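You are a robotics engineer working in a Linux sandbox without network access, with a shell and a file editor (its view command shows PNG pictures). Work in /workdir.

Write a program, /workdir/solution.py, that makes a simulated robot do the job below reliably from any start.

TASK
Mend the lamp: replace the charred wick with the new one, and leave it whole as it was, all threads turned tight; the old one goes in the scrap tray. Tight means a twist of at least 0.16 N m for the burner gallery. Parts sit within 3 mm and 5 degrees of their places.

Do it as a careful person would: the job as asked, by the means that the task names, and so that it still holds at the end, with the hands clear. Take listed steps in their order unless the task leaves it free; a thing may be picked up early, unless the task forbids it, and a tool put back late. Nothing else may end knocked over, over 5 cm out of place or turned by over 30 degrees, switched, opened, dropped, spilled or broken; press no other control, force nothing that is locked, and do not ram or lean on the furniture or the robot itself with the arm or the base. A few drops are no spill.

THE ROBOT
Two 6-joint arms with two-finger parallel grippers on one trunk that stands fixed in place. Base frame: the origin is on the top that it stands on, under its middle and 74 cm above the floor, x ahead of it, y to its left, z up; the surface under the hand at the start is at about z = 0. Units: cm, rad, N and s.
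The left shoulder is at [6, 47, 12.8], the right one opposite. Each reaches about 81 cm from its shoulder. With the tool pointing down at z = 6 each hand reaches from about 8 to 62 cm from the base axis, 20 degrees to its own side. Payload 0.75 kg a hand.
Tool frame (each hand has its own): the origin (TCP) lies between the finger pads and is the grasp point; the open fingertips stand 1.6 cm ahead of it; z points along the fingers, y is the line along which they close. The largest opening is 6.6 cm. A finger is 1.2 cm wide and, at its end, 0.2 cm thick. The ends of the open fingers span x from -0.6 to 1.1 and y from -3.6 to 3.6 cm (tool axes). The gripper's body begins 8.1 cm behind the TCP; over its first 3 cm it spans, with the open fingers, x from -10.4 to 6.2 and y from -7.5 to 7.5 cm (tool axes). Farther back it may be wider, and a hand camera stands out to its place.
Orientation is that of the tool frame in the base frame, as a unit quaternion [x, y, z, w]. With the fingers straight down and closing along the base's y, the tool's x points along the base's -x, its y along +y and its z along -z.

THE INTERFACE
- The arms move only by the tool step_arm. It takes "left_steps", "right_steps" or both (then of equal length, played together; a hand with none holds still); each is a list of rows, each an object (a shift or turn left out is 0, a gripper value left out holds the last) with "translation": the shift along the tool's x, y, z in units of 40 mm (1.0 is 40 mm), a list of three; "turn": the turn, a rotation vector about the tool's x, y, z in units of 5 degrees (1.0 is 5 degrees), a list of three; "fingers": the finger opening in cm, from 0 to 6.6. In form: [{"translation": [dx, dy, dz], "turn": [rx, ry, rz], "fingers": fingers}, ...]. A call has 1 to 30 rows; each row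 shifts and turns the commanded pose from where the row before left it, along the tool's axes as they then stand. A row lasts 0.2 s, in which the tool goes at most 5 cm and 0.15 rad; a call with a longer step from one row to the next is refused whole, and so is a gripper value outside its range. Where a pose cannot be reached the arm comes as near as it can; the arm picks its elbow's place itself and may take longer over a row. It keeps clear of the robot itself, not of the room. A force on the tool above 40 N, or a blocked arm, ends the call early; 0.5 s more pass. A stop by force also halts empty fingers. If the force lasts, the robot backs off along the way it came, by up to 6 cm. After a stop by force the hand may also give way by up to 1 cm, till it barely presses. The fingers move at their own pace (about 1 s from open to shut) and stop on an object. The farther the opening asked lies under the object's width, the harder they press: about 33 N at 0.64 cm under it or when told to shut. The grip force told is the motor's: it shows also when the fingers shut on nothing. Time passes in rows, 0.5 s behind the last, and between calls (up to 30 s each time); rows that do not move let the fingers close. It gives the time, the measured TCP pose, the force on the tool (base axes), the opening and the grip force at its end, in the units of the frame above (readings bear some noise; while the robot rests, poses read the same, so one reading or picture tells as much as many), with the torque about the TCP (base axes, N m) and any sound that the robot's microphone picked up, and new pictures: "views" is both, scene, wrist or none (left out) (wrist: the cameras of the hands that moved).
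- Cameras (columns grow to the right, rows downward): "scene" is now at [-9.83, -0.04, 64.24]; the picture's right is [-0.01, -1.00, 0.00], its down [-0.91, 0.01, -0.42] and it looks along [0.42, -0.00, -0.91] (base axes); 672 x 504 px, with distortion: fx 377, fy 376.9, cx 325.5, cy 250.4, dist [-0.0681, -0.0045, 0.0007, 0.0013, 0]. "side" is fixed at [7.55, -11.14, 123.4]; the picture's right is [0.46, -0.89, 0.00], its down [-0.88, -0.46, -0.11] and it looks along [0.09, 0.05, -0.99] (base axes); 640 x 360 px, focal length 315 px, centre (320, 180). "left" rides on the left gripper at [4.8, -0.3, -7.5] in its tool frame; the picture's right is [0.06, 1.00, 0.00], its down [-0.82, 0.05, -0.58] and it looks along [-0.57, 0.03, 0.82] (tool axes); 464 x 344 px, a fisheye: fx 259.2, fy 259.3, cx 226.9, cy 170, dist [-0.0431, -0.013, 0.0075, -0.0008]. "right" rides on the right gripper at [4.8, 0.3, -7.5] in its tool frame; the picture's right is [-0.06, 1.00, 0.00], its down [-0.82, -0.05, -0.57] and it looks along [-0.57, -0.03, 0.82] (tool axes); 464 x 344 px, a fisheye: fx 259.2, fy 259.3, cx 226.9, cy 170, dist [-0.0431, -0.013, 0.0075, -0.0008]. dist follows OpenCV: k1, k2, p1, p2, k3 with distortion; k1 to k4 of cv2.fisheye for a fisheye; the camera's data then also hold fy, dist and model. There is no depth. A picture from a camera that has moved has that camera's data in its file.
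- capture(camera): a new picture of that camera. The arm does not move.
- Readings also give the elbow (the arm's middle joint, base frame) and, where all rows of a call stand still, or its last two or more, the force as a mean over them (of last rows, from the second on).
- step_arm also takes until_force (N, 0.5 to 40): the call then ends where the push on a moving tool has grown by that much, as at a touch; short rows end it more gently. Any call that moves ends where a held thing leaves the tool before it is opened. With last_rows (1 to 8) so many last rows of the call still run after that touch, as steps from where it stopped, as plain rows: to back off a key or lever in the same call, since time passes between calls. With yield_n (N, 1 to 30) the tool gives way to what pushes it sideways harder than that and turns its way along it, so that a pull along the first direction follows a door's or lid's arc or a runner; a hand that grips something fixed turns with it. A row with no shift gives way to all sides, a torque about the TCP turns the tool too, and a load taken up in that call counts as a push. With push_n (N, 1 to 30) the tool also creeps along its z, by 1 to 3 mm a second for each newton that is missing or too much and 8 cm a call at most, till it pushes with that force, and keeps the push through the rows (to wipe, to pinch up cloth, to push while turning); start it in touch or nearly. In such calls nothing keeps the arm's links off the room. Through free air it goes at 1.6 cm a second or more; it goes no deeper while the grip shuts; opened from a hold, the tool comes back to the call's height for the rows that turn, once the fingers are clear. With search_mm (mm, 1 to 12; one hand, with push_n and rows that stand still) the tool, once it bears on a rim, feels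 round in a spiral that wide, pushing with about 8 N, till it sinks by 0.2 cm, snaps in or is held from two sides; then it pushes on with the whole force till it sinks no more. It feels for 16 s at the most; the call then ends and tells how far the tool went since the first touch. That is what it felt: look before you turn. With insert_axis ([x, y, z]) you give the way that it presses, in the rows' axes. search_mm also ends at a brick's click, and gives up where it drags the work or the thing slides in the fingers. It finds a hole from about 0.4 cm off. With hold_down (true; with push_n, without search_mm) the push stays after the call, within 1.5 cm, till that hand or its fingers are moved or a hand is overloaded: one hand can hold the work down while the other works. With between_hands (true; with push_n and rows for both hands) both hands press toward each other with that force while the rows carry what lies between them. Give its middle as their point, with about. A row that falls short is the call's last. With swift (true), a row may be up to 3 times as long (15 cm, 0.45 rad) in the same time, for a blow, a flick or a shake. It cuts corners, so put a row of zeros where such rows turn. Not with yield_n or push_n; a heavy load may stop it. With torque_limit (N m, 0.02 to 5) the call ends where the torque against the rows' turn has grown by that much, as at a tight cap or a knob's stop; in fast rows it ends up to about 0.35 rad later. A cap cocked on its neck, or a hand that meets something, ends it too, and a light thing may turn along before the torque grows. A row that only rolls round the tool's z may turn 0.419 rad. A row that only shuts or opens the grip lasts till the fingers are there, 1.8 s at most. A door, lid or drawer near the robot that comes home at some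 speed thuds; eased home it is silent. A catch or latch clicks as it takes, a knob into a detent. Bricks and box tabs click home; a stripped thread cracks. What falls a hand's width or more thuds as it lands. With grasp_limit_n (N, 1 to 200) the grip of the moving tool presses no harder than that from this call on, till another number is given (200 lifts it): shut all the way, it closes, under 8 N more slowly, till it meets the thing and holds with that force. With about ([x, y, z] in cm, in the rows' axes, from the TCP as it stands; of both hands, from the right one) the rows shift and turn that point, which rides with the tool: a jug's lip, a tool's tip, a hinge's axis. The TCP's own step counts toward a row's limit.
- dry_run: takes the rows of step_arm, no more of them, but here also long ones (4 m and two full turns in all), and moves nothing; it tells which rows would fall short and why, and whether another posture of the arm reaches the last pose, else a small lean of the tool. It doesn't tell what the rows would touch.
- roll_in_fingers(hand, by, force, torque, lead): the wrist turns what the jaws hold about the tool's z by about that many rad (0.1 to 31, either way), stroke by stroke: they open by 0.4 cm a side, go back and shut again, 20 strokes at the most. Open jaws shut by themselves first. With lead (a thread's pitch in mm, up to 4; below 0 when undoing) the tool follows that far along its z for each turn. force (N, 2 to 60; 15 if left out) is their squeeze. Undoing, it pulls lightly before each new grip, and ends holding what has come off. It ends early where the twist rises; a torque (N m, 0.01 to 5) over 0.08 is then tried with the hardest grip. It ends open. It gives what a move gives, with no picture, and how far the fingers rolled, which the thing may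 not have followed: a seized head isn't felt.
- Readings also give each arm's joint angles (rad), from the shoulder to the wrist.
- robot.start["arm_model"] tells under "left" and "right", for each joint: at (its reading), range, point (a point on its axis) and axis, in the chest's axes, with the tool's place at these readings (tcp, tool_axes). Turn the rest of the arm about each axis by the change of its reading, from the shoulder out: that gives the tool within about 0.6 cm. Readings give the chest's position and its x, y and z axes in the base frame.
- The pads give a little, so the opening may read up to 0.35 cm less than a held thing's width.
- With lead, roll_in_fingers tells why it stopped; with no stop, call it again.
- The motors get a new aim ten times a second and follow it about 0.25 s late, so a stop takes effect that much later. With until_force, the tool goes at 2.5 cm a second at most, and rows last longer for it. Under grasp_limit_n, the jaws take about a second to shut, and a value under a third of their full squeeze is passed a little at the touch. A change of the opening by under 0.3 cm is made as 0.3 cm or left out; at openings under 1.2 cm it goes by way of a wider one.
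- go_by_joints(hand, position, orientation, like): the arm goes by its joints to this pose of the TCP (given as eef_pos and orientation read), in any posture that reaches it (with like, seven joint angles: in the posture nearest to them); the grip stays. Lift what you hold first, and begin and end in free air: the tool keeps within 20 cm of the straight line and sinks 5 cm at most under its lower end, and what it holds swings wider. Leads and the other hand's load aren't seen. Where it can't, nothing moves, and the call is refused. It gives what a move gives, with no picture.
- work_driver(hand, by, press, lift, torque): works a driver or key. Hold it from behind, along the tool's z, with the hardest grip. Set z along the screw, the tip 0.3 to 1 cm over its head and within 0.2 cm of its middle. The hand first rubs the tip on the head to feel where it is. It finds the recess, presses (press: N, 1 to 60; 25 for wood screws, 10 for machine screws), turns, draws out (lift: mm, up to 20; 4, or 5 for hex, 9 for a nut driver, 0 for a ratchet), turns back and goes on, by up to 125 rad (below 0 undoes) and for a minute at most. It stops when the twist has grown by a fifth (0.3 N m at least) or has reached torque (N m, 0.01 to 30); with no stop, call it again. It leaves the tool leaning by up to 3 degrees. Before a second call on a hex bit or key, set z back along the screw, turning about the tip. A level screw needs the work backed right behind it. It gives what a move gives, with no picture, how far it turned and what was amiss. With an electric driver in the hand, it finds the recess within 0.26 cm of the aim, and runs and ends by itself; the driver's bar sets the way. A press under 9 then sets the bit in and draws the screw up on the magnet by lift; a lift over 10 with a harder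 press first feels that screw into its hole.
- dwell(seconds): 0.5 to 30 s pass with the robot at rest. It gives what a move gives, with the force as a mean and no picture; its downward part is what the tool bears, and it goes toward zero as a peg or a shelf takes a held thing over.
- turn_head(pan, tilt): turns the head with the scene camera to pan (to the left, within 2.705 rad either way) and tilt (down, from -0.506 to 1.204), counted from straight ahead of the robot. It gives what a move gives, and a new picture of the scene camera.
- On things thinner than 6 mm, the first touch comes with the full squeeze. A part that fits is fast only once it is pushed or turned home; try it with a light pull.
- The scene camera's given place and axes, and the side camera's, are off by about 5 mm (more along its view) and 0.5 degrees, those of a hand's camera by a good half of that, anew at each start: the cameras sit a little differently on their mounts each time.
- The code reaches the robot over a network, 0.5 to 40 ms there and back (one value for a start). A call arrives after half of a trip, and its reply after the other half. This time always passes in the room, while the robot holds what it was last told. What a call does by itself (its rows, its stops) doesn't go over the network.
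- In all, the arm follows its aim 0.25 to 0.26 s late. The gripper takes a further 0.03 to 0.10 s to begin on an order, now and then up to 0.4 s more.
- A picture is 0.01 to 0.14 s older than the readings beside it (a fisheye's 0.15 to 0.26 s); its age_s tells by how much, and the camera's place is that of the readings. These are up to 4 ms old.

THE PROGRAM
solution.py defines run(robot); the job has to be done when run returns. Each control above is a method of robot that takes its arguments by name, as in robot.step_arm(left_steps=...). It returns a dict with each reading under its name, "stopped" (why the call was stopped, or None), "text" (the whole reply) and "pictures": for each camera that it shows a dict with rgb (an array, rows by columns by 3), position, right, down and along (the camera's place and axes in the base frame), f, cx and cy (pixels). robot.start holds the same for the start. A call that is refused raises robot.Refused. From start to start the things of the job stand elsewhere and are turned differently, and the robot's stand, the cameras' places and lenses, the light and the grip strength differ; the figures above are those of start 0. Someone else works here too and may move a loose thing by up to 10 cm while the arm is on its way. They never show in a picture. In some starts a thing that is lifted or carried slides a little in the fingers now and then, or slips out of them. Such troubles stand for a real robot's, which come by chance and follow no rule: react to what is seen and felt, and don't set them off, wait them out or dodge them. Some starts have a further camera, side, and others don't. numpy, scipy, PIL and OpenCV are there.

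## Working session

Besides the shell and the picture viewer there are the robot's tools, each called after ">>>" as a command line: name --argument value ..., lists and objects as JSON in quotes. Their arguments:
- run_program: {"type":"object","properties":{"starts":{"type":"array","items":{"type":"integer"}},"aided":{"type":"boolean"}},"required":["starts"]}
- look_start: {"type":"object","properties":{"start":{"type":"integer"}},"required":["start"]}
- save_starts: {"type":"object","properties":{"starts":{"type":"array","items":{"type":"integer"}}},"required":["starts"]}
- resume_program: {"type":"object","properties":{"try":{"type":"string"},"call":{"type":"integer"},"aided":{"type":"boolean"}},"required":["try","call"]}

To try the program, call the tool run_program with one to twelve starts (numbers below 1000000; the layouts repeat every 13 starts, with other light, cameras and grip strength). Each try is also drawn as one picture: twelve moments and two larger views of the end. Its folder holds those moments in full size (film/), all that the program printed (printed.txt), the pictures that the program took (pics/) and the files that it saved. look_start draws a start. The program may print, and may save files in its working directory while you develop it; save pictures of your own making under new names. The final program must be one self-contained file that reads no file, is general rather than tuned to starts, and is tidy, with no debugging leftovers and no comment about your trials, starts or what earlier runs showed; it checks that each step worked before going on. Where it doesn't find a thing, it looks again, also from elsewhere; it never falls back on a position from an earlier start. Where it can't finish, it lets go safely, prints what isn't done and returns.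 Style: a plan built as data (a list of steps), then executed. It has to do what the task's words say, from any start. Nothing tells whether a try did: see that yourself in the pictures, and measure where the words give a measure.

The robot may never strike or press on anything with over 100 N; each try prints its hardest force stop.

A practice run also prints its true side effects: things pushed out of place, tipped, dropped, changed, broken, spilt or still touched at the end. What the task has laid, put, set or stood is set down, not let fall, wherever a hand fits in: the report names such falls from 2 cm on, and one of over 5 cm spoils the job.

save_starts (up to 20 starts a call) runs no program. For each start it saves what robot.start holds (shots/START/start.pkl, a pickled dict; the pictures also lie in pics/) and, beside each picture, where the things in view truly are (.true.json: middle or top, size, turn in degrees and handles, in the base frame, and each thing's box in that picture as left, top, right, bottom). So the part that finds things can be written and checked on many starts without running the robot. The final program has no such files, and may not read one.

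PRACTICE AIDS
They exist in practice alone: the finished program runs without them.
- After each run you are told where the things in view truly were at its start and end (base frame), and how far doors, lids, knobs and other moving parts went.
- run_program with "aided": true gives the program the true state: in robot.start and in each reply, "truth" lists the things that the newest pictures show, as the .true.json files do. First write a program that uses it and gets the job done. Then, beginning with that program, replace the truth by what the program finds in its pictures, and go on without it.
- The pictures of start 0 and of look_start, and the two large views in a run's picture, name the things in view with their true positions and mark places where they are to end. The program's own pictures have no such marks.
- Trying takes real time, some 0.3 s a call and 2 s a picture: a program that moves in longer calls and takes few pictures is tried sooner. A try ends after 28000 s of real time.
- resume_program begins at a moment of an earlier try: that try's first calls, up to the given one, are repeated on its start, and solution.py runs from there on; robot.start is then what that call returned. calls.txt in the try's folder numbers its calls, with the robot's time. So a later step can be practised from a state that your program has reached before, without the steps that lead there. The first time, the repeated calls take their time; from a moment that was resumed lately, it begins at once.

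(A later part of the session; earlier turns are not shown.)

```bash
cd /workdir; cat src/c_things.py src/e_room.py
```

```text
# ---------------------------------------------------------------- the things of the job

BASE = Shape(
    [(0, 0, 'vague'), (6.15, 0), (6.21, 0.45, 'brass'), (2.3, 1.98), (2.4, 2.66), (4.01, 3.59), (4.89, 4.47),
     (5.51, 5.66), (5.52, 6.36), (4.8, 7.96), (4.2, 8.45), (2.84, 8.95), (2.0, 9.2, 'vague'), (2.05, 10.4),
     (0.99, 10.4, 'brass'), (0.97, 13.77, 'gilt'), (0.76, 13.76, 'dark'), (0.76, 10.5), (0, 10.5)],
    [(6.87, 13.03, 'brass'), (7.98, 12.98), (8.24, 14.0), (7.8, 13.23), (6.87, 13.05)])
HOLDER = Shape([(0, 0, 'vague'), (2.6, 0, 'brass'), (2.6, 1.6), (0.75, 1.6, 'plain'), (0, 1.6)])
TRAY_PATTERN = [(-8, 8, -6.5, 6.5, -0.15), (-7, 7, -5.6, 5.6, -0.5), (-5.8, 5.8, -4.4, 4.6, 0.15),
                (-4.5, 4.5, 0.45, 3.55, 1.0), (-3.7, 3.7, 1.3, 2.7, 0.35)]
LEAFLET_PATTERN = [(-25, 21, -3.5, 0, 0.0), (-25, -21.5, 0, 2, 0.0), (-21, 21, 0, 2, 1.0)]
LEAFLET_PRISM = (22.5, [(-0.5, 0), (13.2, 27), (19.5, 0)])
TRAY_PRISM = (6.5, [(-5, 0), (-5, 2.2), (5, 2.2), (5, 0)])
TRAY_FLOOR = 0.4


@dataclass(eq=False)
class Part:
    name: str
    shape: Shape
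    home: float       # height of its foot on the lamp
    entry: float      # height of its foot where it first meets the lamp
    grip: float       # height above its foot at which it is taken
    bite: tuple       # the point of the tool that goes there
    width: float      # what the jaws read on it
    squeeze: float    # N
    leans: tuple      # leans of the tool that suit it, best first
    rests: tuple      # tilts at which it may come to rest on the bench
    perches: tuple = ()     # and across the lamp
    slack: float = 0.3      # cm off its seat from which it is seated anew
    fallen: Shape = None    # how it looks from any side, where `shape` leaves too much out

    def held_from(self, pose, frames):
        """Where the tool stands when it holds the part, by the end that is turned to it."""
        height = np.where(frames[..., 2] @ pose.axis < 0.1, self.grip, self.shape.height - self.grip + 0.4)
        return pose.at(height[..., None]) - frames @ self.bite

    def middle(self, pose):
        return pose.at(self.shape.height / 2)


SHADE = Part('shade', Shape(
    [(7.47, 0, 'green'), (7.27, 1.79), (6.67, 2.95), (5.76, 4.6), (4.2, 5.7), (2.88, 6.57), (2.93, 8.19),
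     (2.71, 8.17, 'white'), (2.72, 6.55, 'plain'), (5.6, 4.6), (7.35, 0)]),
    home=13.2, entry=24.7, grip=7.5, bite=(0.3, 0, 1.0), width=5.85, squeeze=20, leans=(25, 32, 40),
    rests=(0,), perches=(0, 20, 40, 60), slack=0.2)
CHIMNEY = Part('chimney', Shape(
    [(2.5, 0, 'mirror'), (2.65, 1.4), (2.97, 4.9), (2.58, 6.6), (2.07, 8.75), (2.04, 13.35, 'white'),
     (2.05, 13.5), (1.85, 13.5), (1.86, 13.33)]),
    home=11.2, entry=15.5, grip=11.8, bite=(0.3, 0, 0.5), width=4.0, squeeze=20, leans=(20, 28, 36),
    rests=(0, 96), perches=(0, 20, 40, 60, 80, 100, 120), slack=0.25)
SPREADER = Part('flame spreader', Shape(
    [(0, 0, 'vague'), (0.68, 0), (0.7, 2.2), (1.77, 2.22, 'mirror'), (1.78, 3.1, 'bevel'), (1.64, 3.3, 'mirror'),
     (0, 3.3)]),
    home=12.2, entry=13.8, grip=2.8, bite=(0.35, 0, 0.7), width=3.45, squeeze=200, leans=(15, 22, 30),
    rests=(0, 59, 90, 180), fallen=Shape(
        [(0, 0, 'mirror'), (0.58, 0, 'bevel'), (0.58, 1.6, 'mirror'), (0.9, 1.7), (0.9, 1.9, 'vague'), (0.6, 2.1, 'mirror'),
         (1.7, 2.1, 'bevel'), (1.78, 2.2), (1.78, 3.2, 'mirror'), (1.64, 3.3), (0, 3.3)]))
GALLERY = Part('burner gallery', Shape(
    [(2.1, 0, 'vague'), (2.6, 0, 'brass'), (2.6, 1.7), (2.84, 3.36), (2.53, 1.7), (1.96, 1.7), (1.96, 3.98, 'gilt'),
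     (1.64, 3.98, 'dark'), (1.6, 2.0, 'vague'), (1.6, 1.0), (2.1, 1.0), (2.1, 0)]),
    home=9.2, entry=14.0, grip=2.5, bite=(0, 0, 0), width=5.45, squeeze=200, leans=(0,), rests=(0, 90, 180))
OLD_WICK = Part('charred wick', Shape(
    [(1.16, 0, 'vague'), (1.9, 0), (1.9, 0.2), (1.53, 0.2), (1.53, 1.2, 'dark'), (1.53, 3.55), (1.16, 3.55),
     (1.16, 2.4, 'vague'), (1.16, 0)]),
    home=10.4, entry=13.8, grip=2.8, bite=(0.35, 0, 0.7), width=2.98, squeeze=10, leans=(10, 20),
    rests=(0, 97, 180), fallen=Shape(
        [(1.16, 0, 'mirror'), (1.9, 0), (1.9, 0.2), (1.53, 0.2, 'brass'), (1.53, 1.85, 'dark'), (1.53, 3.55), (1.16, 3.55),
         (1.16, 1.85, 'brass'), (1.16, 0)]))
NEW_WICK = Part('new wick', Shape(
    [(1.16, 0, 'vague'), (1.9, 0), (1.9, 0.2), (1.54, 0.2, 'plain'), (1.55, 1.67, 'blue'), (1.5, 1.87, 'plain'),
     (1.53, 3.55, 'white'), (1.16, 3.55, 'dark'), (1.14, 1.0, 'vague'), (1.16, 0)]),
    home=10.4, entry=13.8, grip=2.8, bite=(0.35, 0, 0.7), width=2.98, squeeze=10, leans=(10, 20, 30),
    rests=(0, 97, 180), fallen=Shape(
        [(1.16, 0, 'mirror'), (1.9, 0), (1.9, 0.2), (1.54, 0.2, 'bevel'), (1.55, 1.67, 'blue'), (1.5, 1.87, 'bevel'),
         (1.53, 3.55, 'white'), (1.16, 3.55, 'dark'), (1.14, 1.0, 'vague'), (1.16, 0)]))
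WHOLE_LAMP = BASE.carrying(SHADE.shape, SHADE.home).carrying(CHIMNEY.shape, CHIMNEY.home)

THREAD_PITCH, THREAD_TURNS = 0.2, 3
TIGHT = 0.30          # N m above the running twist; the job asks for 0.16


# ---------------------------------------------------------------- room to move

# Upright cylinders (radius, bottom, top) round the lamp's axis and the robot's fixed parts.
BASE_BULK = [(6.3, 0, 9), (8.3, 7.5, 14)]
ARM_STAND = [(11.5, 0, 2), (7, 0, 17)]
TRUNK = [(5.5, 0, 6), (4.3, 0, 12)]
MAST_BALLS = np.vstack([np.linspace((0, 0, 10, 3), (-17.5, 0, 54, 3), 20), (-16, 0, 63, 10)])
MARGINS = (3.0, 2.0, 1.0)                        # cm that a route keeps clear, best first
SWEEP = np.array([45, 45, 35, 15, 20, 5])        # about how many cm the hand sweeps for a rad of each joint


def bulk_of(shape, bottom=0.0):
    """Stacked cylinders (radius, bottom, top) that hold a shape."""
    cuts = np.linspace(0, shape.height, 4 if shape.radius > 4 else 2)
    radii, heights = shape.circles.T
    return [(radii[heights >= low - 1].max(), bottom + low, bottom + high) for low, high in zip(cuts, cuts[1:])]


def balls_of(shape, pose):
    """Points (balls without radius) round a shape in a pose."""
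    points = [r * level(azimuth) + z * UP for r, low, high in bulk_of(shape)
              for z in np.linspace(low, high, 2 + int((high - low) / 3)) for azimuth in np.arange(0, 360, 360 / (6 + int(r)))]
    return np.c_[pose.foot + points @ frame_along(pose.axis).T, np.zeros(len(points))]


def prism(centre, yaw, half_width, section):
    """The sides of a prism that lies along a yaw; its section lists (depth, height) corners."""
    return ConvexHull([centre + along * level(yaw) + depth * level(yaw + 90) + height * UP
                       for along in (-half_width, half_width) for depth, height in section]).equations


class Room:
    """What an arm has to keep clear of."""

    def __init__(self):
        self.cylinders, self.balls, self.hulls = np.array([(0, 0, *cylinder) for cylinder in TRUNK]), MAST_BALLS, []

    def add_cylinders(self, centre, cylinders):
        self.cylinders = np.vstack([self.cylinders] + [(*centre[:2], *cylinder) for cylinder in cylinders])

    def add_balls(self, centres, radii):
        self.balls = np.vstack([self.balls, np.c_[centres, radii]])

    def clearance(self, centres, radii, floor=True):
        """The least gap between a set of balls (or each of a batch of sets) and the room."""
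        x, y, r, low, high = self.cylinders.T
        aside = np.hypot(centres[..., :1] - x, centres[..., 1:2] - y) - r
        over = np.maximum(low - centres[..., 2:], centres[..., 2:] - high)
        gaps = [(np.hypot(np.maximum(aside, 0), np.maximum(over, 0)) + np.minimum(np.maximum(aside, over), 0)).min(-1),
                (cdist(centres.reshape(-1, 3), self.balls[:, :3]) - self.balls[:, 3]).min(1).reshape(centres.shape[:-1])]
        gaps += [-depth_in(hull, centres) for hull in self.hulls] + [centres[..., 2]] * floor
        return (np.min(gaps, 0) - radii).min(-1)

    def screening(self, picture, bench):
        """The picture with only what it shows of the open bench."""
        ends = picture.on_level(np.stack(np.meshgrid(*[np.arange(2.5, size, 6) for size in picture.size]), -1), 0)
        shares = np.linspace(0, 1, 30)[:, None] ** 2 * min(0.9, 30 / picture.place[2])
        points = ends[..., None, :] + shares * (picture.place - ends)[..., None, :]
        return picture.masked((self.clearance(points, 0, False) < 0) | (depth_in(bench, ends) < 0.5))


def waypoints(chain, ends):
    """Three sets of postures on a grid round the ends, with the tool held as at either end, or halfway."""
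    places = chain.pose(ends)[0]
    headings, reaches = chain.heading(places), norm(flat(chain.shoulder) - places * [1, 1, 0], axis=1)
    grid = np.stack(np.meshgrid(np.r_[headings, headings.min() - 14:headings.max() + 15:10], np.r_[reaches, 22:57:7],
                                np.r_[places[:, 2] + 2, 12:45:5]), -1).reshape(-1, 3)
    stops = flat(chain.shoulder) + [reach * level(heading) + height * UP for heading, reach, height in grid]
    for model in np.linspace(*ends, 3):
        place, frame = chain.pose(model)
        swing = np.radians(grid[:, :1] - chain.heading(place))
        q, miss = chain.solve(stops, turn_by(swing * UP) @ frame, model + chain.sense * swing * np.eye(6)[0])
        yield q[(miss < 0.3) & (np.abs(q[:, 4]) > 1.5 * STRAIGHT)]


def shortest_route(sets, free):
    """Corners of a short free way from the first node of the first set to its second one, or None."""
    nodes = np.vstack(sets)
    lengths = [cdist(nodes * SWEEP, each * SWEEP) for each in sets if len(each)]
    near = np.hstack([np.argsort(np.argsort(block, axis=1), axis=1) < 24 for block in lengths])
    near[:, :2] = False
    lengths = np.hstack(lengths)
    costs = csr_matrix((2 + lengths + lengths ** 2 / 30) * (near | near.T))
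    for _ in range(200):
        onward, route = dijkstra(costs, indices=1, return_predecessors=True, limit=900)[1], [0]
        while onward[route[-1]] >= 0:
            route.append(onward[route[-1]])
        if route[-1] != 1:
            return None
        blocked = [(a, b) for a, b in zip(route, route[1:]) if not free(nodes[a], nodes[b])]
        for a, b in blocked:
            costs[a, b] = costs[b, a] = 999
        if not blocked:
            corners = [0]
            while corners[-1] != 1:
                corners.append(next(b for b in route[::-1] if free(nodes[corners[-1]], nodes[b])))
            return list(nodes[corners[1:]])
    return None


def plan_route(arm, goal, room, load):
    """Corners, in joint angles, by which the arm gets to the goal clear of the room; or None."""
    chain, ends = arm.chain, np.array([arm.q, goal])

    def gaps(q):
        return room.clearance(*chain.balls(q, arm.opening, load))

    def free(a, b):
        path = np.linspace(a, b, int(norm((a - b) * SWEEP) / 1.5) + 2)
        need = np.min(end_gaps - 0.3 + 0.12 * cdist(chain.pose(path)[0], places), axis=1)
        return (gaps(path) > np.minimum(need, margin)).all()

    places, end_gaps, margin = chain.pose(ends)[0], gaps(ends), MARGINS[0]
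    if free(*ends):
        return [goal]
    sets = [(q, gaps(q)) for q in waypoints(chain, ends) if len(q)]
    for margin in MARGINS:
        corners = shortest_route([ends] + [q[gap > margin] for q, gap in sets], free)
        if corners:
            break
    return corners


def eased_path(start, corners, pace):
    """Rows of joint angles through the corners, slowing down at each."""
    path = []
    for a, b in zip([start] + corners, corners):
        span = max(norm((b - a) * [50, 50, 40, 20, 25, 0]), 20 * abs(b - a)[5])
        shares = np.linspace(0, 1, int(1.5 * span / pace) + 2)[1:, None]
        path += list(a + shares ** 2 * (3 - 2 * shares) * (b - a))
    return path
```

```bash
cd /workdir; cat src/d_arm.py
```

```text
# ---------------------------------------------------------------- the arms

JOINTS = [0, 1, 3, 4, 5, 6]                                  # the third of the seven readings is no joint
PLAY = np.array([5.0, 7.5, 8.0, 2.0, 2.5, 3.5]) * 1e-3       # rad by which friction holds a joint behind its order
LEAST_MOVE = np.array([1.0, 0.9, 1.2, 2.0, 2.0, 4.0]) * 1e-3
STIFFNESS = np.array([200, 250, 200, 80, 80, 10]) * 100.0    # N cm for a rad
STRAIGHT = 0.2                                               # rad: rows cannot steer a wrist that is bent less
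OPEN = 6.6

# The inner edge of a finger as its camera sees it, and the outlines of what it hides (tool frame, jaws shut).
FINGER_EDGE = np.array([(1.604, 1.971, -2.2), (0.886, 0.028, 1.704), (-0.11, -0.005, 1.615), (-2.562, 0.69, -5.0)])
FINGER_OUTLINES = [np.vstack([FINGER_EDGE, [(-3.1, 0.85, -6.6), (-3, 4, -7), (1.8, 2.9, -4)]]),
                   np.array([(2.1, 0.9, -3.2), (2.1, 3.2, -3.2), (2.1, 3.4, -4.8), (0, 4, -7.2), (-3, 4, -7.2),
                             (-3, 0.9, -7.2)])]

# Balls (x, y, z, radius) that fill a finger and the rest of the hand, in the tool frame.
FINGER_BALLS = np.array([(0.4, 0.2, 1.1, 0.7), (0.2, 0.7, -0.6, 1.2), (0, 1.2, -2.6, 1.8), (-1, 1.4, -5.2, 1.9),
                         (1, 1.4, -5.2, 1.9)])
HAND_BALLS = np.array([(-0.3, y, -8.7, 2.1) for y in (-5.8, -3, 0, 3, 5.8)]
                      + [(4.7, y, -8.4, 1.8) for y in (-1, 1)] + [(3.8, 0, -10.5, 2.0)]
                      + [(x, 0, -11.5, 2.7) for x in (-5, -8.2)] + [(0, 0, z, 3.8) for z in (-13, -16.5, -20)])


class Chain:
    """The kinematics of one arm; joint angles may come in batches."""

    def __init__(self, start, side):
        model = {key: np.array(value) for key, value in start['arm_model'][side].items()}
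        chest, axes = np.array(start['chest position']), np.array(start['chest axes'])
        self.zero, self.range = model['at'][JOINTS], model['range'][JOINTS]
        self.points, self.axes = model['point'][JOINTS] @ axes + chest, model['axis'][JOINTS] @ axes
        self.axes /= norm(self.axes, axis=1, keepdims=True)
        self.skews = np.cross(np.eye(3), self.axes[:, None])
        self.tcp = model['tcp'] @ axes + chest
        self.tool = Rotation.from_matrix((model['tool_axes'] @ axes).T).as_matrix()
        self.shoulder, self.sense = self.points[1], np.sign(self.axes[0, 2])

    def corrected(self, errors):
        """The chain with six joint offsets and a turn of the tool."""
        other = copy.copy(self)
        other.zero, other.tool = self.zero - errors[:6], self.tool @ turn_by(errors[6:9])
        return other

    def links(self, q):
        """The tool's place and frame, and a point and the axis of each joint."""
        angle = (q - self.zero)[..., None, None]
        turns = np.eye(3) + np.sin(angle) * self.skews + (1 - np.cos(angle)) * self.skews @ self.skews
        frame, shift, points, axes = turns[..., 0, :, :] * 0 + np.eye(3), 0.0, [], []
        for i in range(6):
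            points.append(frame @ self.points[i] + shift)
            axes.append(frame @ self.axes[i])
            frame = frame @ turns[..., i, :, :]
            shift = points[-1] - frame @ self.points[i]
        return frame @ self.tcp + shift, frame @ self.tool, np.stack(points, -2), np.stack(axes, -2)

    def pose(self, q):
        return self.links(q)[:2]

    def heading(self, point):
        away = point - self.shoulder
        return np.degrees(np.arctan2(away[..., 1], away[..., 0]))

    def solve(self, place, frame, q, locked=()):
        """Joint angles for a pose, from q on, and by how much (cm) they miss it."""
        for _ in range(40):
            tcp, tool, points, axes = self.links(q)
            miss = np.concatenate([place - tcp, 20 * turn_of(frame @ np.swapaxes(tool, -1, -2))], -1)
            jac = np.concatenate([np.cross(axes, tcp[..., None, :] - points), 20 * axes], -1)
            jac[..., list(locked), :] = 0
            step = np.linalg.solve(jac @ np.swapaxes(jac, -1, -2) + 0.5 * np.eye(6), jac @ miss[..., None])[..., 0]
            most = np.abs(step).max(-1, keepdims=True)
            q = np.clip(q + step / np.maximum(1, most / 0.3), self.range[:, 0] + 0.02, self.range[:, 1] - 0.02)
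            if most.max() < 2e-5:
                break
        return q, norm(miss, axis=-1)

    def posture(self, place, frame):
        """Joint angles for a pose with the elbow up and the forearm unrolled, and their miss."""
        heading = np.radians(self.heading(place - 20 * frame[..., 2]))
        twist = heading - np.arctan2(-frame[..., 0, 1], frame[..., 1, 1]) + np.pi
        q = np.zeros(heading.shape + (6,)) + [0, 0, 1.2, 0, 1.2, 0]
        q[..., 0], q[..., 5] = self.sense * heading, self.sense * (twist % (2 * np.pi) - np.pi)
        return self.solve(place, frame, self.solve(place, frame, q, locked=[3])[0])

    def balls(self, q, opening, load=()):
        """Centres and radii of balls that fill the forearm, the hand and its load."""
        tcp, tool, points, _ = self.links(q)
        finger = FINGER_BALLS + [0, opening / 2, 0, 0]
        local = np.vstack([finger, finger * [1, -1, 1, 1], HAND_BALLS, np.reshape(load, (-1, 4))])
        hand = tcp[..., None, :] + local[:, :3] @ np.swapaxes(tool, -1, -2)
        elbow, wrist = points[..., 2:3, :], (tcp - 20 * tool[..., 2])[..., None, :]
        forearm = elbow + np.linspace(0, 0.85, 6)[:, None] * (wrist - elbow)
        return np.concatenate([hand, forearm], -2), np.r_[local[:, 3], np.full(6, 4.5)]


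class Arm:
    """One arm, steered by its joints so that their friction is made up for."""

    def __init__(self, robot, side):
        self.robot, self.side, self.other = robot, side, None
        self.motor = self.chain = Chain(robot.start, side)
        self.errors, self.heard = np.zeros(9), ''
        self.friction = np.c_[np.zeros(6), PLAY]                 # per joint: bias and play of its order
        self.doubt = np.array([np.diag([0.004, 0.25 * play]) ** 2 for play in PLAY])
        self.read(robot.start)
        self.order = self.q
        camera, (tcp, tool) = Picture(robot.start['pictures'][side]), self.motor.pose(self.q)
        self.mount = (tool.T @ (camera.place - tcp), tool.T @ camera.frame)

    def read(self, reply):
        own = {key[len(self.side) + 1:]: value for key, value in reply.items() if key.startswith(self.side + '_')}
        tool = Rotation.from_quat(own['orientation']).as_matrix()
        self.q = self.motor.solve(np.array(own['eef_pos']), tool, np.array(own['joint angles'])[JOINTS])[0]
        self.opening, self.torque = own['gripper_width'], np.array(own['torque'])
        self.force = np.array(own.get('mean force', own['contact_force']))
        self.heard += str(reply.get('heard') or '')
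        if reply.get('stopped'):
            self.order = self.q

    def heed(self, reply):
        self.read(reply)
        self.other.read(reply)
        if reply['stopped']:
            raise Trouble(f"the {self.side} arm was stopped: {reply['stopped']}")
        return reply

    def send(self, rows, **options):
        """Play rows. Where one falls short, the rest are lost and the order has to be given anew."""
        reply = None
        for first in range(0, len(rows), 30):
            reply = self.heed(self.robot.step_arm(**{self.side + '_steps': rows[first:first + 30]}, **options))
            if any('out of reach' in key for key in reply):
                self.swing(self.q)
                raise Trouble(f'the {self.side} arm falls short of its way')
        return reply

    def swing(self, order):
        """Go to an order by the joints, which also makes the robot's own order the same as this one."""
        place, frame = self.motor.pose(order)
        reply = self.robot.go_by_joints(hand=self.side, position=place.tolist(), like=np.insert(order, 2, 0).tolist(),
                                        orientation=Rotation.from_matrix(frame).as_quat().tolist())
        self.order = order
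        self.heed(reply)

    def pose(self):
        return self.chain.pose(self.q)

    def rows_to(self, order):
        """The rows that take the standing order to a new one."""
        count = int(np.abs(order - self.order).sum() / 0.14) + 1
        while True:
            places, frames = self.motor.pose(np.linspace(self.order, order, count + 1))
            shifts = np.einsum('nij,ni->nj', frames[:-1], np.diff(places, axis=0))
            if norm(shifts, axis=1).max() < 4.5:
                break
            count += 1
        turns = np.degrees(turn_of(np.swapaxes(frames[:-1], 1, 2) @ frames[1:]))
        self.order = order
        return [{'translation': (shift / 4).tolist(), 'turn': (turn / 5).tolist()} for shift, turn in zip(shifts, turns)]

    def follow(self, path, learn=True):
        """Go through a list of joint angles. In free air, learn from where the joints come to rest."""
        start = aim = self.q
        way, rows = np.zeros(6), []
        for q in path:
            moves = np.abs(q - aim) > LEAST_MOVE
            way, aim = np.where(moves, np.sign(q - aim), way), np.where(moves, q, aim)
            order = aim + self.friction[:, 0] + way * self.friction[:, 1]
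            if min(abs(order[4]), np.sign(order[4]) * self.order[4]) > STRAIGHT:
                rows += self.rows_to(order)
            elif abs(order[4]) > STRAIGHT or q is path[-1]:
                self.send(rows)
                self.swing(order)
                rows = []
        self.send(rows + [{}, {}])
        if np.abs(self.q - self.order).max() > 0.3:
            self.swing(self.q)
            raise Trouble(f'the {self.side} arm does not follow')
        if learn:
            self.doubt[:, 0, 0] += 4e-4 ** 2 + 3e-3 ** 2 * np.abs(self.q - start).sum()
            basis = np.c_[np.ones(6), way] * np.abs(way)[:, None]
            spread = np.einsum('jab,jb->ja', self.doubt, basis)
            gain = spread / ((spread * basis).sum(1, keepdims=True) + 2e-3 ** 2)
            self.friction += gain * np.clip(aim - self.q, -0.01, 0.01)[:, None]
            self.doubt -= gain[:, :, None] * spread[:, None, :]

    def relax(self):
        self.follow([self.q], learn=False)

    def line(self, place, frame, pace):
        """Joint angles along the straight way to a pose, `pace` cm a row."""
        tcp, tool = self.pose()
        turn = turn_of(tool.T @ frame)
        count = int(max(norm(place - tcp), 15 * norm(turn)) / pace) + 1
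        path = [self.q]
        for share in np.arange(1, count + 1) / count:
            q, miss = self.chain.solve(tcp + share * (place - tcp), tool @ turn_by(share * turn), path[-1])
            if miss > 0.6:
                raise Trouble(f'the {self.side} arm cannot reach {np.round(place)}')
            path.append(q)
        return path[1:]

    def move(self, place, frame=None, pace=1.2, within=0.3, learn=True):
        """Go straight to a pose, and correct till the tool is within so many cm."""
        frame = self.pose()[1] if frame is None else frame
        for _ in range(5):
            self.follow(self.line(place, frame, pace), learn)
            tcp, tool = self.pose()
            if norm(tcp - place) < within and np.degrees(norm(turn_of(tool.T @ frame))) < 0.3 + 3 * within:
                break
        if norm(tcp - place) > 1.5:
            raise Trouble(f'the {self.side} arm does not get to {np.round(place)}')

    def feel_down(self, goal, frame, touch, beyond):
        """Step down through the goal till something resists, or `beyond` it; tells how far past it the tool got.

        Nothing is expected in its way till `touch` cm past the goal (negative: before it)."""
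        ahead = past = goal[2] - self.pose()[0][2]
        while past < beyond:
            ahead += 0.2
            self.follow([self.chain.solve(goal - ahead * UP, frame, self.q)[0]], learn=ahead < touch)
            past = goal[2] - self.pose()[0][2]
            if self.force[2] + 10 * (ahead - past) > (12 if ahead < touch else 9.5):
                break
        return past

    def press(self, place, frame, force):
        """Order the soft joints so far beyond a pose that the tool, if it is held there, presses with a force."""
        q = self.chain.solve(place, frame, self.q)[0]
        tcp, _, points, axes = self.chain.links(q)
        self.follow([q + np.cross(axes, tcp - points) @ force / STIFFNESS], learn=False)

    def jaws(self, opening, squeeze=200):
        self.send([{'fingers': float(min(opening, OPEN))}], grasp_limit_n=squeeze)
        self.send([{}, {}])
        self.doubt[:, 0, 0] += 2e-3 ** 2

    def look(self):
        """A picture of the hand's camera, placed by the corrected chain, with the fingers masked."""
        picture = Picture(self.send([{}], views='wrist')['pictures'][self.side])
        picture.q, picture.opening = self.q, self.opening
        return self.placed(picture)

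    def placed(self, picture):
        v, u = np.indices(picture.hidden.shape)
        mask = (np.hypot(u - picture.centre[0], v - picture.centre[1]) > 0.95 * picture.focal[0]).astype(np.uint8)
        for corners in FINGER_OUTLINES:
            border = np.linspace(corners, np.roll(corners, -1, 0), 8, axis=1).reshape(-1, 3) + [0, picture.opening / 2, 0]
            for mirror in (1, -1):
                pixels = picture.seen_from(*self.mount).pixels(border * [1, mirror, 1])
                cv2.fillPoly(mask, [np.round(pixels).astype(np.int32)], 1)
        picture.hidden = cv2.dilate(mask, np.ones((7, 7), np.uint8)) > 0
        tcp, tool = self.chain.pose(picture.q)
        return picture.seen_from(tcp + tool @ self.mount[0], tool @ self.mount[1])

    def find_mount(self, picture):
        """Correct the camera's place on the hand by the fingers' edges in a picture."""
        points, tangents = [], []
        for mirror in (1, -1):
            corners = (FINGER_EDGE + [0, picture.opening / 2, 0]) * [1, mirror, 1]
            for a, b, span in zip(corners, corners[1:], [(0.3, 0.95, 16), (0.2, 0.8, 8), (0.04, 0.9, 24)]):
                points += [a + share * (b - a) for share in np.linspace(*span)]
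                tangents += [mirror * (a - b)] * span[2]
        points, count, (place, frame) = np.array(points), len(points), self.mount
        normals = normals_of(picture.seen_from(place, frame), points, np.array(tangents))

        def pixels(x):
            return picture.seen_from(place + x[:3], frame @ turn_by(x[3:])).pixels(points)

        dim = cv2.GaussianBlur(np.minimum(picture.rgb.max(2), 100).astype(np.float32), (0, 0), 1.5)
        shifts = np.stack(np.meshgrid(*[np.arange(-0.8, 0.81, 0.16)] * 3), -1).reshape(-1, 1, 3)
        tried = picture.seen_from(place, frame).pixels(points - shifts)
        contrast = (sample(dim, tried + 2 * normals) - sample(dim, tried - 2 * normals)).mean(1)
        x = np.r_[shifts[contrast.argmax(), 0], 0, 0, 0]
        for reach in (5, 4, 3, 2, 2):
            edges = Edges(points, pixels(x), normals, np.tile(GREY, (count, 1)), np.zeros(count, bool))
            targets, strength = seek_edges(picture.blurred(0.6), edges, reach, 6)
            x = least_squares(lambda x: np.r_[((pixels(x) - targets) * normals).sum(1) * (strength > 0) / 0.4,
                                              x / np.repeat([0.3, 0.005], 3)], x, count, 2, reach)
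        self.mount = (place + x[:3], frame @ turn_by(x[3:]))

    def calibrate(self, views, landmark):
        """Fit the joints' offsets to views (q, Pose in the tool frame) of one upright point; tells where that lies."""
        q = np.array([q for q, _ in views])
        points, axes = np.array([(seen.foot, seen.axis) for _, seen in views]).transpose(1, 0, 2)[..., None]
        spreads = np.r_[0.04, 0.015, 0.015, [0.05] * 3, [0.005] * 3, 0.5, 0.5]

        def residuals(x):
            tcp, tool = self.motor.corrected(x).pose(q)
            off = tcp + (tool @ points)[..., 0] - landmark - flat(x[9:])
            return np.r_[off.ravel() / 0.1, (tool @ axes)[:, :2].ravel() / 0.004, x / spreads]

        x = least_squares(residuals, np.r_[self.errors, 0, 0], 5 * len(views), 6, 2.5)
        if np.abs(residuals(x)[:3 * len(views)]).max() > 8:
            raise Trouble(f'the views of the {self.side} camera do not agree')
        self.errors, self.chain = x[:9], self.motor.corrected(x)
        return landmark + flat(x[9:])
```

```bash
cd /workdir; sed -n 1,400p src/f_job.py
```

```text
# ---------------------------------------------------------------- the job

WORK_AREA = np.array([20.0, -10.0, 0.0])
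LAMP_VIEWS = [(15, 30, 8, 0), (15, 18, 22, 0), (11, 27, 25, 0), (8, 31, 15, 40), (6, 31, 15, -40)]  # back, up, lean, roll
STAND_OFF = 6.0                         # cm back along the fingers, where the hand looks before it grips
MOVED_AT_MOST = 12.0                    # cm round its last place in which a thing is sought first
FINGERTIP = FINGER_EDGE[1] * [1, 0, 1]
HOLD_LEAN, HOLD_SHORT, HOLD_HEIGHT = 60, 3.6, 1.0    # how the open left fingers stand astride the lamp's foot
HOLD_FORCE = 22.0
STROKE = 150                            # degrees that the wrist rolls to either side
SWINGS = (0, -20, 20, -40, 40, -65, 65, -90, 90, -120, 120)    # degrees off the arm's heading from which the hand comes
MAKESHIFT_LEANS = np.outer((-1, 1), (5, 15, 27, 38, 50, 70, 90, 110, 130)).ravel()    # degrees off a part's axis
PROPER, STANDING, LYING, NO_GRIP = range(4)    # grips that take a part onto the lamp, or only stand or lay it down
NUDGES = [(0, 0), (0, 0), (0.12, 0), (-0.12, 0), (0, 0.12), (0, -0.12)]


class Job:
    """What is known of the bench, and the steps of the job. The right hand works; the left one steadies the lamp."""

    def __init__(self, robot):
        self.robot = robot
        self.left, self.right = Arm(robot, 'left'), Arm(robot, 'right')
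        self.left.other, self.right.other = self.right, self.left
        self.cameras = [camera for camera in ('scene', 'side') if camera in robot.start['pictures']]
        self.pans = (-0.7, 0.4, -0.2) if 'head pan, tilt' in robot.start else ()
        self.bench = self.lamp = self.tray = self.leaflet = self.holder = None
        self.mounted = [OLD_WICK, GALLERY, SPREADER, CHIMNEY, SHADE]
        self.loose = {}                          # part: its Pose on the bench
        self.held = self.in_hand = None          # the right hand's part, and its Pose in the tool frame
        self.grade, self.gripped = PROPER, 0.0   # the kind of that grip, and what the jaws read at first
        self.steadied = None                     # the lamp's place and the left arm's order when that pressed
        self.unwound = 0.0                       # degrees by which the gallery is undone
        self.offsets = {}                        # part: how far aside of its seat it was seen on the lamp

    def pose_of(self, part):
        if part is self.held:
            return self.in_hand.out_of(*self.right.pose())
        return self.loose.get(part) or self.seat_of(part)

    def seat_of(self, part):
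        risen = THREAD_PITCH * np.clip(self.unwound / 360, 0, THREAD_TURNS) * (part is GALLERY)
        return self.lamp.moved((part.home + risen) * UP)

    def note(self, part, loose=None, in_hand=None):
        """Keep in mind that a part is now loose, or in the hand, or else on the lamp."""
        self.mounted = [other for other in self.mounted if other is not part] + [part] * (not (loose or in_hand))
        self.loose = {other: pose for other, pose in {**self.loose, part: loose}.items() if pose}
        if in_hand or self.held is part:
            self.held, self.in_hand = in_hand and part, in_hand

    def has_dropped(self):
        return self.held and self.right.opening < self.gripped - 0.8

    # ------------------------------------------------------------ looking

    def overviews(self):
        """New wide pictures, from one place after another."""
        for camera in self.cameras:
            yield Picture(self.robot.capture(camera=camera)['pictures'][camera])
        for pan in self.pans:
            yield Picture(self.robot.turn_head(pan=pan, tilt=1.15)['pictures']['scene'])

    def scan(self, picture):
        """Find in a wide picture the things that are not known yet, and follow those that were moved."""
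        def find(shape, known, first_guess, radius, others=()):
            guess, radius = (known.foot, MOVED_AT_MOST) if known else (first_guess, radius)
            seen = sight(picture, shape, [Pose(flat(guess), UP)], radius, others, tilt=0.3)
            place = flat(seen.at(shape.height / 2))
            return Pose(place, UP) if seen.share > 0.72 and (not known or norm(place - guess) > 2.5) else known

        self.lamp = find(self.lamp_shape(), self.lamp, WORK_AREA, 32, self.round_about(self.left))
        if self.lamp is None:
            return
        if self.bench is None:
            self.bench = find_bench(picture, self.lamp.foot)
        if self.leaflet is None:
            score, *where = find_pattern(picture, LEAFLET_PATTERN, WORK_AREA, 55, 0, range(-150, -29, 3), 0.7, self.bench)
            self.leaflet = where if score > 0.55 else None
        self.find_tray(picture)
        lamp = [(self.lamp_shape(), self.lamp)]
        self.holder = find(HOLDER, self.holder, self.lamp.foot + [0, 15, 0], 25, lamp)
        if NEW_WICK not in self.mounted + [self.held]:
            wick = find(NEW_WICK.shape, self.loose.get(NEW_WICK), WORK_AREA, 42, lamp)
            if wick:
                self.note(NEW_WICK, loose=wick)

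    def find_tray(self, picture):
        """Tell whether the tray is seen. Less is asked of the match where the tray stood before."""
        picture = self.room(self.right, ['tray', 'lamp']).screening(picture, self.bench)
        centre = self.tray[0] if self.tray else WORK_AREA
        for radius, least in [(MOVED_AT_MOST, 0.48), (1.5, 0.35)] if self.tray else [(40, 0.45)]:
            score, *where = find_pattern(picture, TRAY_PATTERN, centre, radius, TRAY_FLOOR, range(0, 360, 8), 0.4, self.bench)
            if score > least:
                if picture.fisheye or not self.tray or norm(where[0] - centre) > 2.5:
                    self.tray = where
                return True
        return False

    def lamp_shape(self):
        return WHOLE_LAMP if SHADE in self.mounted else BASE

    def round_about(self, arm, but=None):
        """The (shape, pose) of the parts on the open lamp and in the hand, which hide things in its pictures."""
        parts = [] if SHADE in self.mounted else self.mounted + [self.held] * (arm is self.right)
        return [(part.shape, self.pose_of(part)) for part in parts if part not in (None, but)]

    def see_lamp(self, arm, picture):
        """The lamp in a hand's picture, near where it was or else farther off."""
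        shape, others = self.lamp_shape(), self.round_about(arm)
        seen = fit_shape(picture, shape, self.lamp, others, 12, tilt=1.5)
        for radius in (3, MOVED_AT_MOST):
            if seen.share < 0.65 or seen.count < 80:
                seen = sight(picture, shape, [self.lamp], radius, others if radius < 5 else [], 0.7, 1.5)
        if seen.share < 0.5 or seen.count < 60:
            raise Trouble('the lamp is not seen where it stood')
        if arm is self.right:
            self.lamp = seen.upright(13.5)
        return seen

    def see_part(self, part, picture, radius=1.0, guesses=None, tilt=2.0):
        """A part near where it is thought to be, or None."""
        guesses = guesses or [self.pose_of(part).moved(rise * UP) for rise in (0, -0.4, 0.4)]
        others = self.round_about(self.right, part) + [(BASE, self.lamp)]
        seen = sight(picture, part.shape, guesses, radius, others, 0.7, tilt)
        return seen if seen.share > 0.6 and seen.count > 15 else None

    def see_held(self, picture):
        """Check that the part is still in the hand, and measure how it sits there: it may have slid or tipped."""
        part, (place, frame) = self.held, self.right.pose()
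        if self.has_dropped():
            raise Trouble(f'the {part.name} has slipped out of the fingers')
        if self.grade != PROPER:
            return
        slid = [self.pose_of(part).moved(rise * UP) for rise in (0, -0.5, 0.5, -1.0, -1.5)]
        seen = self.see_part(part, picture, 0.8, slid, 4.0)
        if seen is None or seen.share < 0.75:
            tipped = [pose.tipped(angle * frame[:, 1], part.grip) for pose in slid for angle in (-0.18, 0.18)]
            seen = self.see_part(part, picture, 0.8, slid + tipped, 4.0)
        if seen is None:
            self.grade = STANDING
            raise Trouble(f'the {part.name} is not seen well in the fingers')
        self.note(part, in_hand=seen.into(place, frame))

    def view_from(self, arm, places, frames):
        """A hand's picture from the first of the poses that it can get to, or None."""
        for place, frame in zip(places, frames):
            if self.route_to(arm, place, frame):
                self.travel(arm, place, frame)
                return arm.look()
        return None

    def view_lamp(self, arm, centre, back, height, lean, roll):
        """A hand's picture of the whole lamp, or None."""
        heading = arm.chain.heading(centre)
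        places = flat(centre) + height * UP - np.outer(back + np.arange(0, 12, 2), level(heading))
        frames = tool_frame(np.full(len(places), heading), lean, roll)
        fine = self.ease(arm, places, frames, self.room(arm)) > 2
        return self.view_from(arm, places[fine], frames[fine])

    def view_from_above(self, centre, height, swing=0):
        """The right hand's picture of a place, if it can be from a swing (degrees) off the arm's heading; or None."""
        arm, (asides, rises) = self.right, combinations(range(-100, 101, 25), range(0, 13, 4)).T
        azimuths, heights = arm.chain.heading(centre) + swing + asides, height + rises[:, None]
        places, frames = centre + heights * UP - (0.55 * heights - 2) * level(azimuths), tool_frame(azimuths, 10)
        merits = self.ease(arm, places, frames, self.room(arm))
        best = np.argsort(0.01 * np.abs(asides) + 0.1 * rises - merits)[:4]
        return self.view_from(arm, places[best[merits[best] > -1]], frames[best[merits[best] > -1]])

    def view_tray(self):
        """Find the scrap tray from close by."""
        for height in (15, 22, 15):
            before = self.tray[0]
            picture = self.view_from_above(before, height)
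            if picture and self.find_tray(picture) and norm(self.tray[0] - before) < 3:
                return picture
        raise Trouble('the scrap tray is not seen where it stood')

    def seek(self, part, centre, radius):
        """How a part rests within a radius of a place on the bench or on the lamp, by three pictures; or None."""
        shape, perched, wide = part.fallen or part.shape, bool(centre[2] > 5), radius > 10
        height = 20 if perched else 22 if wide else shape.height + 8
        pictures = list(filter(None, [self.view_from_above(centre, height, swing) for swing in (0, -75, 75)]))
        if len(pictures) < 2:
            return None
        room = self.room(self.right, [part, 'lamp' if perched else 'tray' if centre[2] else None])
        pictures = [room.screening(picture, self.bench) for picture in pictures]
        rests = [(rise * UP, tilt, yaw) for tilt in (part.perches if perched else part.rests)
                 for yaw in (range(0, 360, 20) if tilt % 180 else [0]) for rise in ((-3, 0, 3) if perched else [0])]
        if part is CHIMNEY:
            rests = [(*place + rise, *turn) for place in disc_points(centre, radius, 1.5) for rise, *turn in rests]
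            score, pose = sight_glass(pictures, shape, np.array(rests), (0.8, 0.8, 0.1 + 0.7 * perched, 8 * perched, 10))
            return pose if score > 0.06 else None
        score, pose = sight_in_all(pictures, shape, [shape.resting(centre + rise, *turn) for rise, *turn in rests], radius)
        if wide and score > 1.3:
            return self.seek(part, flat(part.middle(pose)), 4)
        return pose if score > 1.65 else None

    def sightings(self, part):
        """What is found of a part in one place after another: on the lamp, where it was, and ever farther off."""
        last, seat = flat(part.middle(self.loose[part])), self.seat_of(part)
        if part.perches and not self.loose[part].stands():
            yield self.seek(part, self.lamp.at(13), 8)
        elif norm(last - self.lamp.foot) < 3:
            picture = self.view_from_above(seat.foot, 12)
            yield picture and self.see_part(part, picture, 1.0, [seat])
        if part is not CHIMNEY:
            yield self.seek(part, last, 4)
        centres = [centre for centre in disc_points(last, 75, 24)
                   if depth_in(self.bench, centre) > -3 and 15 < norm(centre - flat(self.right.chain.shoulder)) < 68]
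        for centre in sorted(centres, key=lambda centre: norm(centre - last)):
            yield self.seek(part, centre, 19)
            if not part.perches and norm(centre - self.tray[0]) < 17:
                yield self.seek(part, self.tray[0] + TRAY_FLOOR * UP, 5)

    def search_for(self, part):
        """Find a part that has fallen, or that is not where it was."""
        self.leave_lamp()
        pose = next(filter(None, self.sightings(part)), None)
        if pose is None:
            raise Trouble(f'the {part.name} is not found')
        self.note(part, loose=pose.upright(part.grip) if pose.stands() else pose)
        if pose.stands() and norm(pose.foot - self.seat_of(part).foot) < 1.2:
            self.note(part)

    # ------------------------------------------------------------ getting about

    def room(self, arm, but=()):
        room = Room()
        for each in (self.left, self.right):
            room.add_cylinders(each.chain.shoulder, ARM_STAND)
        room.add_balls(*arm.other.chain.balls(arm.other.q, arm.other.opening))
        if self.lamp and 'lamp' not in but:
            room.add_cylinders(self.lamp.foot, BASE_BULK)
            for part in self.mounted:
                room.add_cylinders(self.lamp.foot, bulk_of(part.shape, part.home))
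        for part, pose in self.loose.items():
            if part not in but and pose.stands():
                room.add_cylinders(pose.foot, bulk_of(part.shape, pose.foot[2]))
            elif part not in but:
                room.add_balls(*np.split(balls_of(part.shape, pose) + [0, 0, 0, 0.7], [3], 1))
        if self.holder:
            room.add_cylinders(self.holder.foot, bulk_of(HOLDER))
        for name, size in (('leaflet', LEAFLET_PRISM), ('tray', TRAY_PRISM)):
            if getattr(self, name) and name not in but:
                room.hulls.append(prism(*getattr(self, name), *size))
        return room

    def route_to(self, arm, place, frame):
        goal, miss = arm.chain.posture(place, frame)
        load = balls_of(self.held.shape, self.in_hand) if self.held and arm is self.right else ()
        return plan_route(arm, goal, self.room(arm), load) if miss < 0.3 else None

    def travel(self, arm, place, frame):
        corners = self.route_to(arm, place, frame)
        if corners is None:
            raise Trouble(f'the {arm.side} arm finds no clear way to {np.round(place)}')
        arm.follow(eased_path(arm.q, corners, 2.5))

    def stand_clear(self, arm):
        self.travel(arm, flat(arm.chain.shoulder) + [24, 0, 36], tool_frame(0, 20))

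    def ease(self, arm, places, frames, room, floor=True):
        """How well poses suit an arm: their clearance in cm, less if it is stretched or its wrist straight."""
        q, miss = arm.chain.posture(places, frames)
        centres, radii = arm.chain.balls(q, OPEN)
        gap = room.clearance(centres, radii, floor)
        stretch = norm(places - 20 * frames[..., 2] - arm.chain.shoulder, axis=-1)
        merit = np.minimum(gap, 3) - 0.5 * np.maximum(stretch - 56, 0) - 8 * np.maximum(0.3 - np.abs(q[..., 4]), 0)
        return np.where((miss < 0.3) & (centres[..., 2] > radii - 0.3).all(-1), merit, -99)

    def hand_for(self, spot, swing=0):
        """The tool's pose that rests the held part on a spot: upright if the grip allows it, else on its side."""
        azimuth, tilt = self.right.chain.heading(spot) + swing, 0
        lean = np.degrees(np.arctan2(-self.in_hand.axis[0], -self.in_hand.axis[2]))
        if self.grade == LYING:
            tilt = np.sign(lean) * min(self.held.rests, key=lambda rest: abs(rest - 90))
        pose, frame = self.held.shape.resting(spot, tilt, azimuth), tool_frame(azimuth, lean - tilt)
        frame = turn_onto(frame @ self.in_hand.axis, pose.axis) @ frame
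        return pose.foot - frame @ self.in_hand.foot, frame

    def way_to(self, part, pose, spare=0.0):
        """The grade of the best grip on a part, with so many cm to spare, and the hand's frame for it."""
        arm, heading = self.right, self.right.chain.heading(pose.foot)
        room = self.room(arm, [part, 'lamp'] if part in self.mounted else [part])

        def merits_of(frames):
            places = part.held_from(pose, frames)
            near, far = (self.ease(arm, places - back * frames[..., 2], frames, room, False) for back in (0, STAND_OFF))
            return np.minimum(near, far) - spare

        leans, swings = combinations(part.leans, SWINGS).T
        frames, over = tool_frame(heading + swings, leans), tool_frame(arm.chain.heading(self.lamp.foot), leans)
        high = self.ease(arm, part.held_from(self.lamp.moved((part.entry + 1.5) * UP), over), over, Room())
        merits = np.minimum(high, merits_of(frames)) - 99 * (not pose.stands())
        best = np.argmax(merits - 0.03 * leans - 0.012 * np.abs(swings))
        options = [(merits[best] - 0.4, PROPER, frames[best]), (-2.2, NO_GRIP, None)]
        if merits[best] < 0.2 and part not in self.mounted:
            leans, swings = combinations(MAKESHIFT_LEANS, range(0, 360, 10)).T
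            frames, grades = frame_along(pose.axis) @ tool_frame(swings, leans), np.where(np.abs(leans) > 50, LYING, STANDING)
            fit = (frames[:, 2, 2] < -0.55) & (np.abs(frames[:, 2, 1]) < 0.3) & ((grades == STANDING) | (part is not SHADE))
            frames, grades, merits = frames[fit], grades[fit], merits_of(frames[fit])
            odd = 1 + frames[:, 2, 2] + np.abs(frames[:, 2, 1]) + 0.2 * (1 - frames[..., 1] @ level(heading + 90))
            options += zip(np.minimum(merits, 1.2 + 0.2 * merits) - grades - 0.5 * odd, grades, frames)
        return max(options, key=lambda option: option[0])[1:]

    def way_to_foot(self):
        """The pose from which the left hand best reaches for the lamp's foot."""
        arm, options = self.left, []
        room = self.room(arm, ['lamp'])
        for swing in range(-40, 41, 8):
            azimuth = arm.chain.heading(self.lamp.foot) + swing
            frame, inward = tool_frame(azimuth, HOLD_LEAN), level(azimuth)
            tips = flat(self.lamp.foot) + [HOLD_HEIGHT * UP - HOLD_SHORT * inward, 4 * UP - 10 * inward]
            places = tips - frame @ FINGERTIP
            merit = self.ease(arm, places, np.array([frame] * 2), room, False).min()
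            options.append((merit - 0.015 * abs(swing), places[1], frame))
        return max(options, key=lambda option: option[0])[1:]

    def free_spots(self, swing):
        """The (worth, spot, swing) at which the held part would be in the way of nothing still to be done."""
        arm, part = self.right, self.held
        headings, reaches = combinations(np.arange(15, 130, 2.5), np.arange(20, 66, 1.5)).T
        turns = turn_by(np.radians(headings)[:, None] * UP)
        spots = flat(arm.chain.shoulder) + reaches[:, None] * turns[..., 0]
        room, needed = self.room(arm), self.room(arm)
        needed.add_cylinders(self.lamp.foot, [(9, 0, 11), (13, 11, 40)])
        needed.add_balls(*self.left.chain.balls(self.left.chain.posture(*self.way_to_foot())[0], OPEN))
        visits = [self.tray[0]] + [pose.foot for other, pose in self.loose.items() if other is NEW_WICK]
        for centre in visits:
            needed.add_cylinders(centre, [(5, 0, 5), (11, 5, 40)])
        ahead = flat(arm.chain.shoulder) + [40, 0, 0]
        place, frame = self.hand_for(ahead, swing)
        body = balls_of(part.shape, self.in_hand.out_of(place - ahead, frame))[:, :3]
        body = np.linspace(body, body.mean(0), 3, endpoint=False).reshape(-1, 3)
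        bodies = spots[:, None] + body @ np.swapaxes(turns, 1, 2)
        merit = np.minimum(np.minimum(needed.clearance(bodies, 0, False), 3), depth_in(self.bench, bodies).min(1))
        spots, turns, reaches, merit = (values[merit > 0] for values in (spots, turns, reaches, merit))
        places, frames = spots + turns @ (place - ahead), turns @ frame
        for shift in (0, 6 * UP, -STAND_OFF * frames[..., 2]) if len(spots) else ():
            merit = np.minimum(merit, self.ease(arm, places + shift, frames, room, False))
        apart = np.minimum(cdist(spots, visits).min(1), 35)
        awkward = 0.005 * np.abs(reaches - 42) + 1.5 * (spots[:, 0] < 12) * (spots[:, 1] > -18) + 0.004 * abs(swing)
        worth = merit + 0.003 * part.shape.height * apart - awkward
        return [(worth[i], spots[i], swing) for i in np.flatnonzero(merit > 0.3)]

    def free_spot(self):
        """The best (spot, swing) for the held part; from there a makeshift grip must be changed for a better one."""
        swings = range(-135, 136, 45) if self.grade != PROPER else [0]
        options = [option for swing in swings for option in self.free_spots(swing)]
        while options:
            _, spot, swing = max(options, key=lambda option: option[0])
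            place, frame = self.hand_for(spot, swing)
            better = self.grade == PROPER or self.way_to(self.held, self.in_hand.out_of(place, frame), 0.8)[0] < self.grade
            if better and self.route_to(self.right, place + 3.5 * UP, frame):
                return spot, swing
            options = [option for option in options if norm(option[1] - spot) > 6 or option[2] != swing]
        raise Trouble(f'there is no room for the {self.held.name}')

    # ------------------------------------------------------------ taking and leaving parts

    def locate(self, part, picture):
        """Where a part stands, by a close picture; None if it does not stand there."""
        if part in self.mounted:
            self.see_lamp(self.right, picture)
            return (self.see_part(part, picture) if part in (SHADE, CHIMNEY) else None) or self.seat_of(part)
        seen = self.loose[part].stands() and (self.see_part(part, picture, 2.0) or self.see_part(part, picture, MOVED_AT_MOST))
        if seen:
            self.note(part, loose=seen.upright(part.grip))
        return self.loose[part] if seen else None

    def approach(self, part):
        """Bring the open hand before a part; its pose as seen from there, and the grade and frame of the grip."""
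        arm, missing = self.right, not self.pose_of(part).stands()
        for _ in range(4):
            if missing:
                self.search_for(part)
            if part in self.mounted and part not in (SHADE, CHIMNEY):
                self.steady_lamp()
            expected = self.pose_of(part)
            grade, frame = self.way_to(part, expected)
            if grade == NO_GRIP:
                raise Trouble(f'the hand cannot get at the {part.name}')
            self.travel(arm, part.held_from(expected, frame) - STAND_OFF * frame[:, 2], frame)
            pose = self.locate(part, arm.look()) or (expected if missing else None)
            missing = pose is None
            if pose and norm(pose.at(part.grip) - expected.at(part.grip)) < 2:
                return pose, frame, grade
        raise Trouble(f'the {part.name} does not stay where it is seen')

    def grip(self, part, pose, frame, grade=PROPER):
        """Close the hand on a part, coming along the fingers."""
        arm, place = self.right, part.held_from(pose, frame)
        arm.move(place - 2.5 * frame[:, 2], frame, within=0.15)
        arm.move(place, frame, pace=0.5, within=0.1)
        arm.jaws(0, part.squeeze)
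        self.grade, self.gripped = grade, arm.opening
        if arm.opening < 0.9 or (abs(arm.opening - part.width) > 0.45 and grade != LYING):
            raise Trouble(f'the jaws read {arm.opening} cm on the {part.name}')

    def let_go(self):
```

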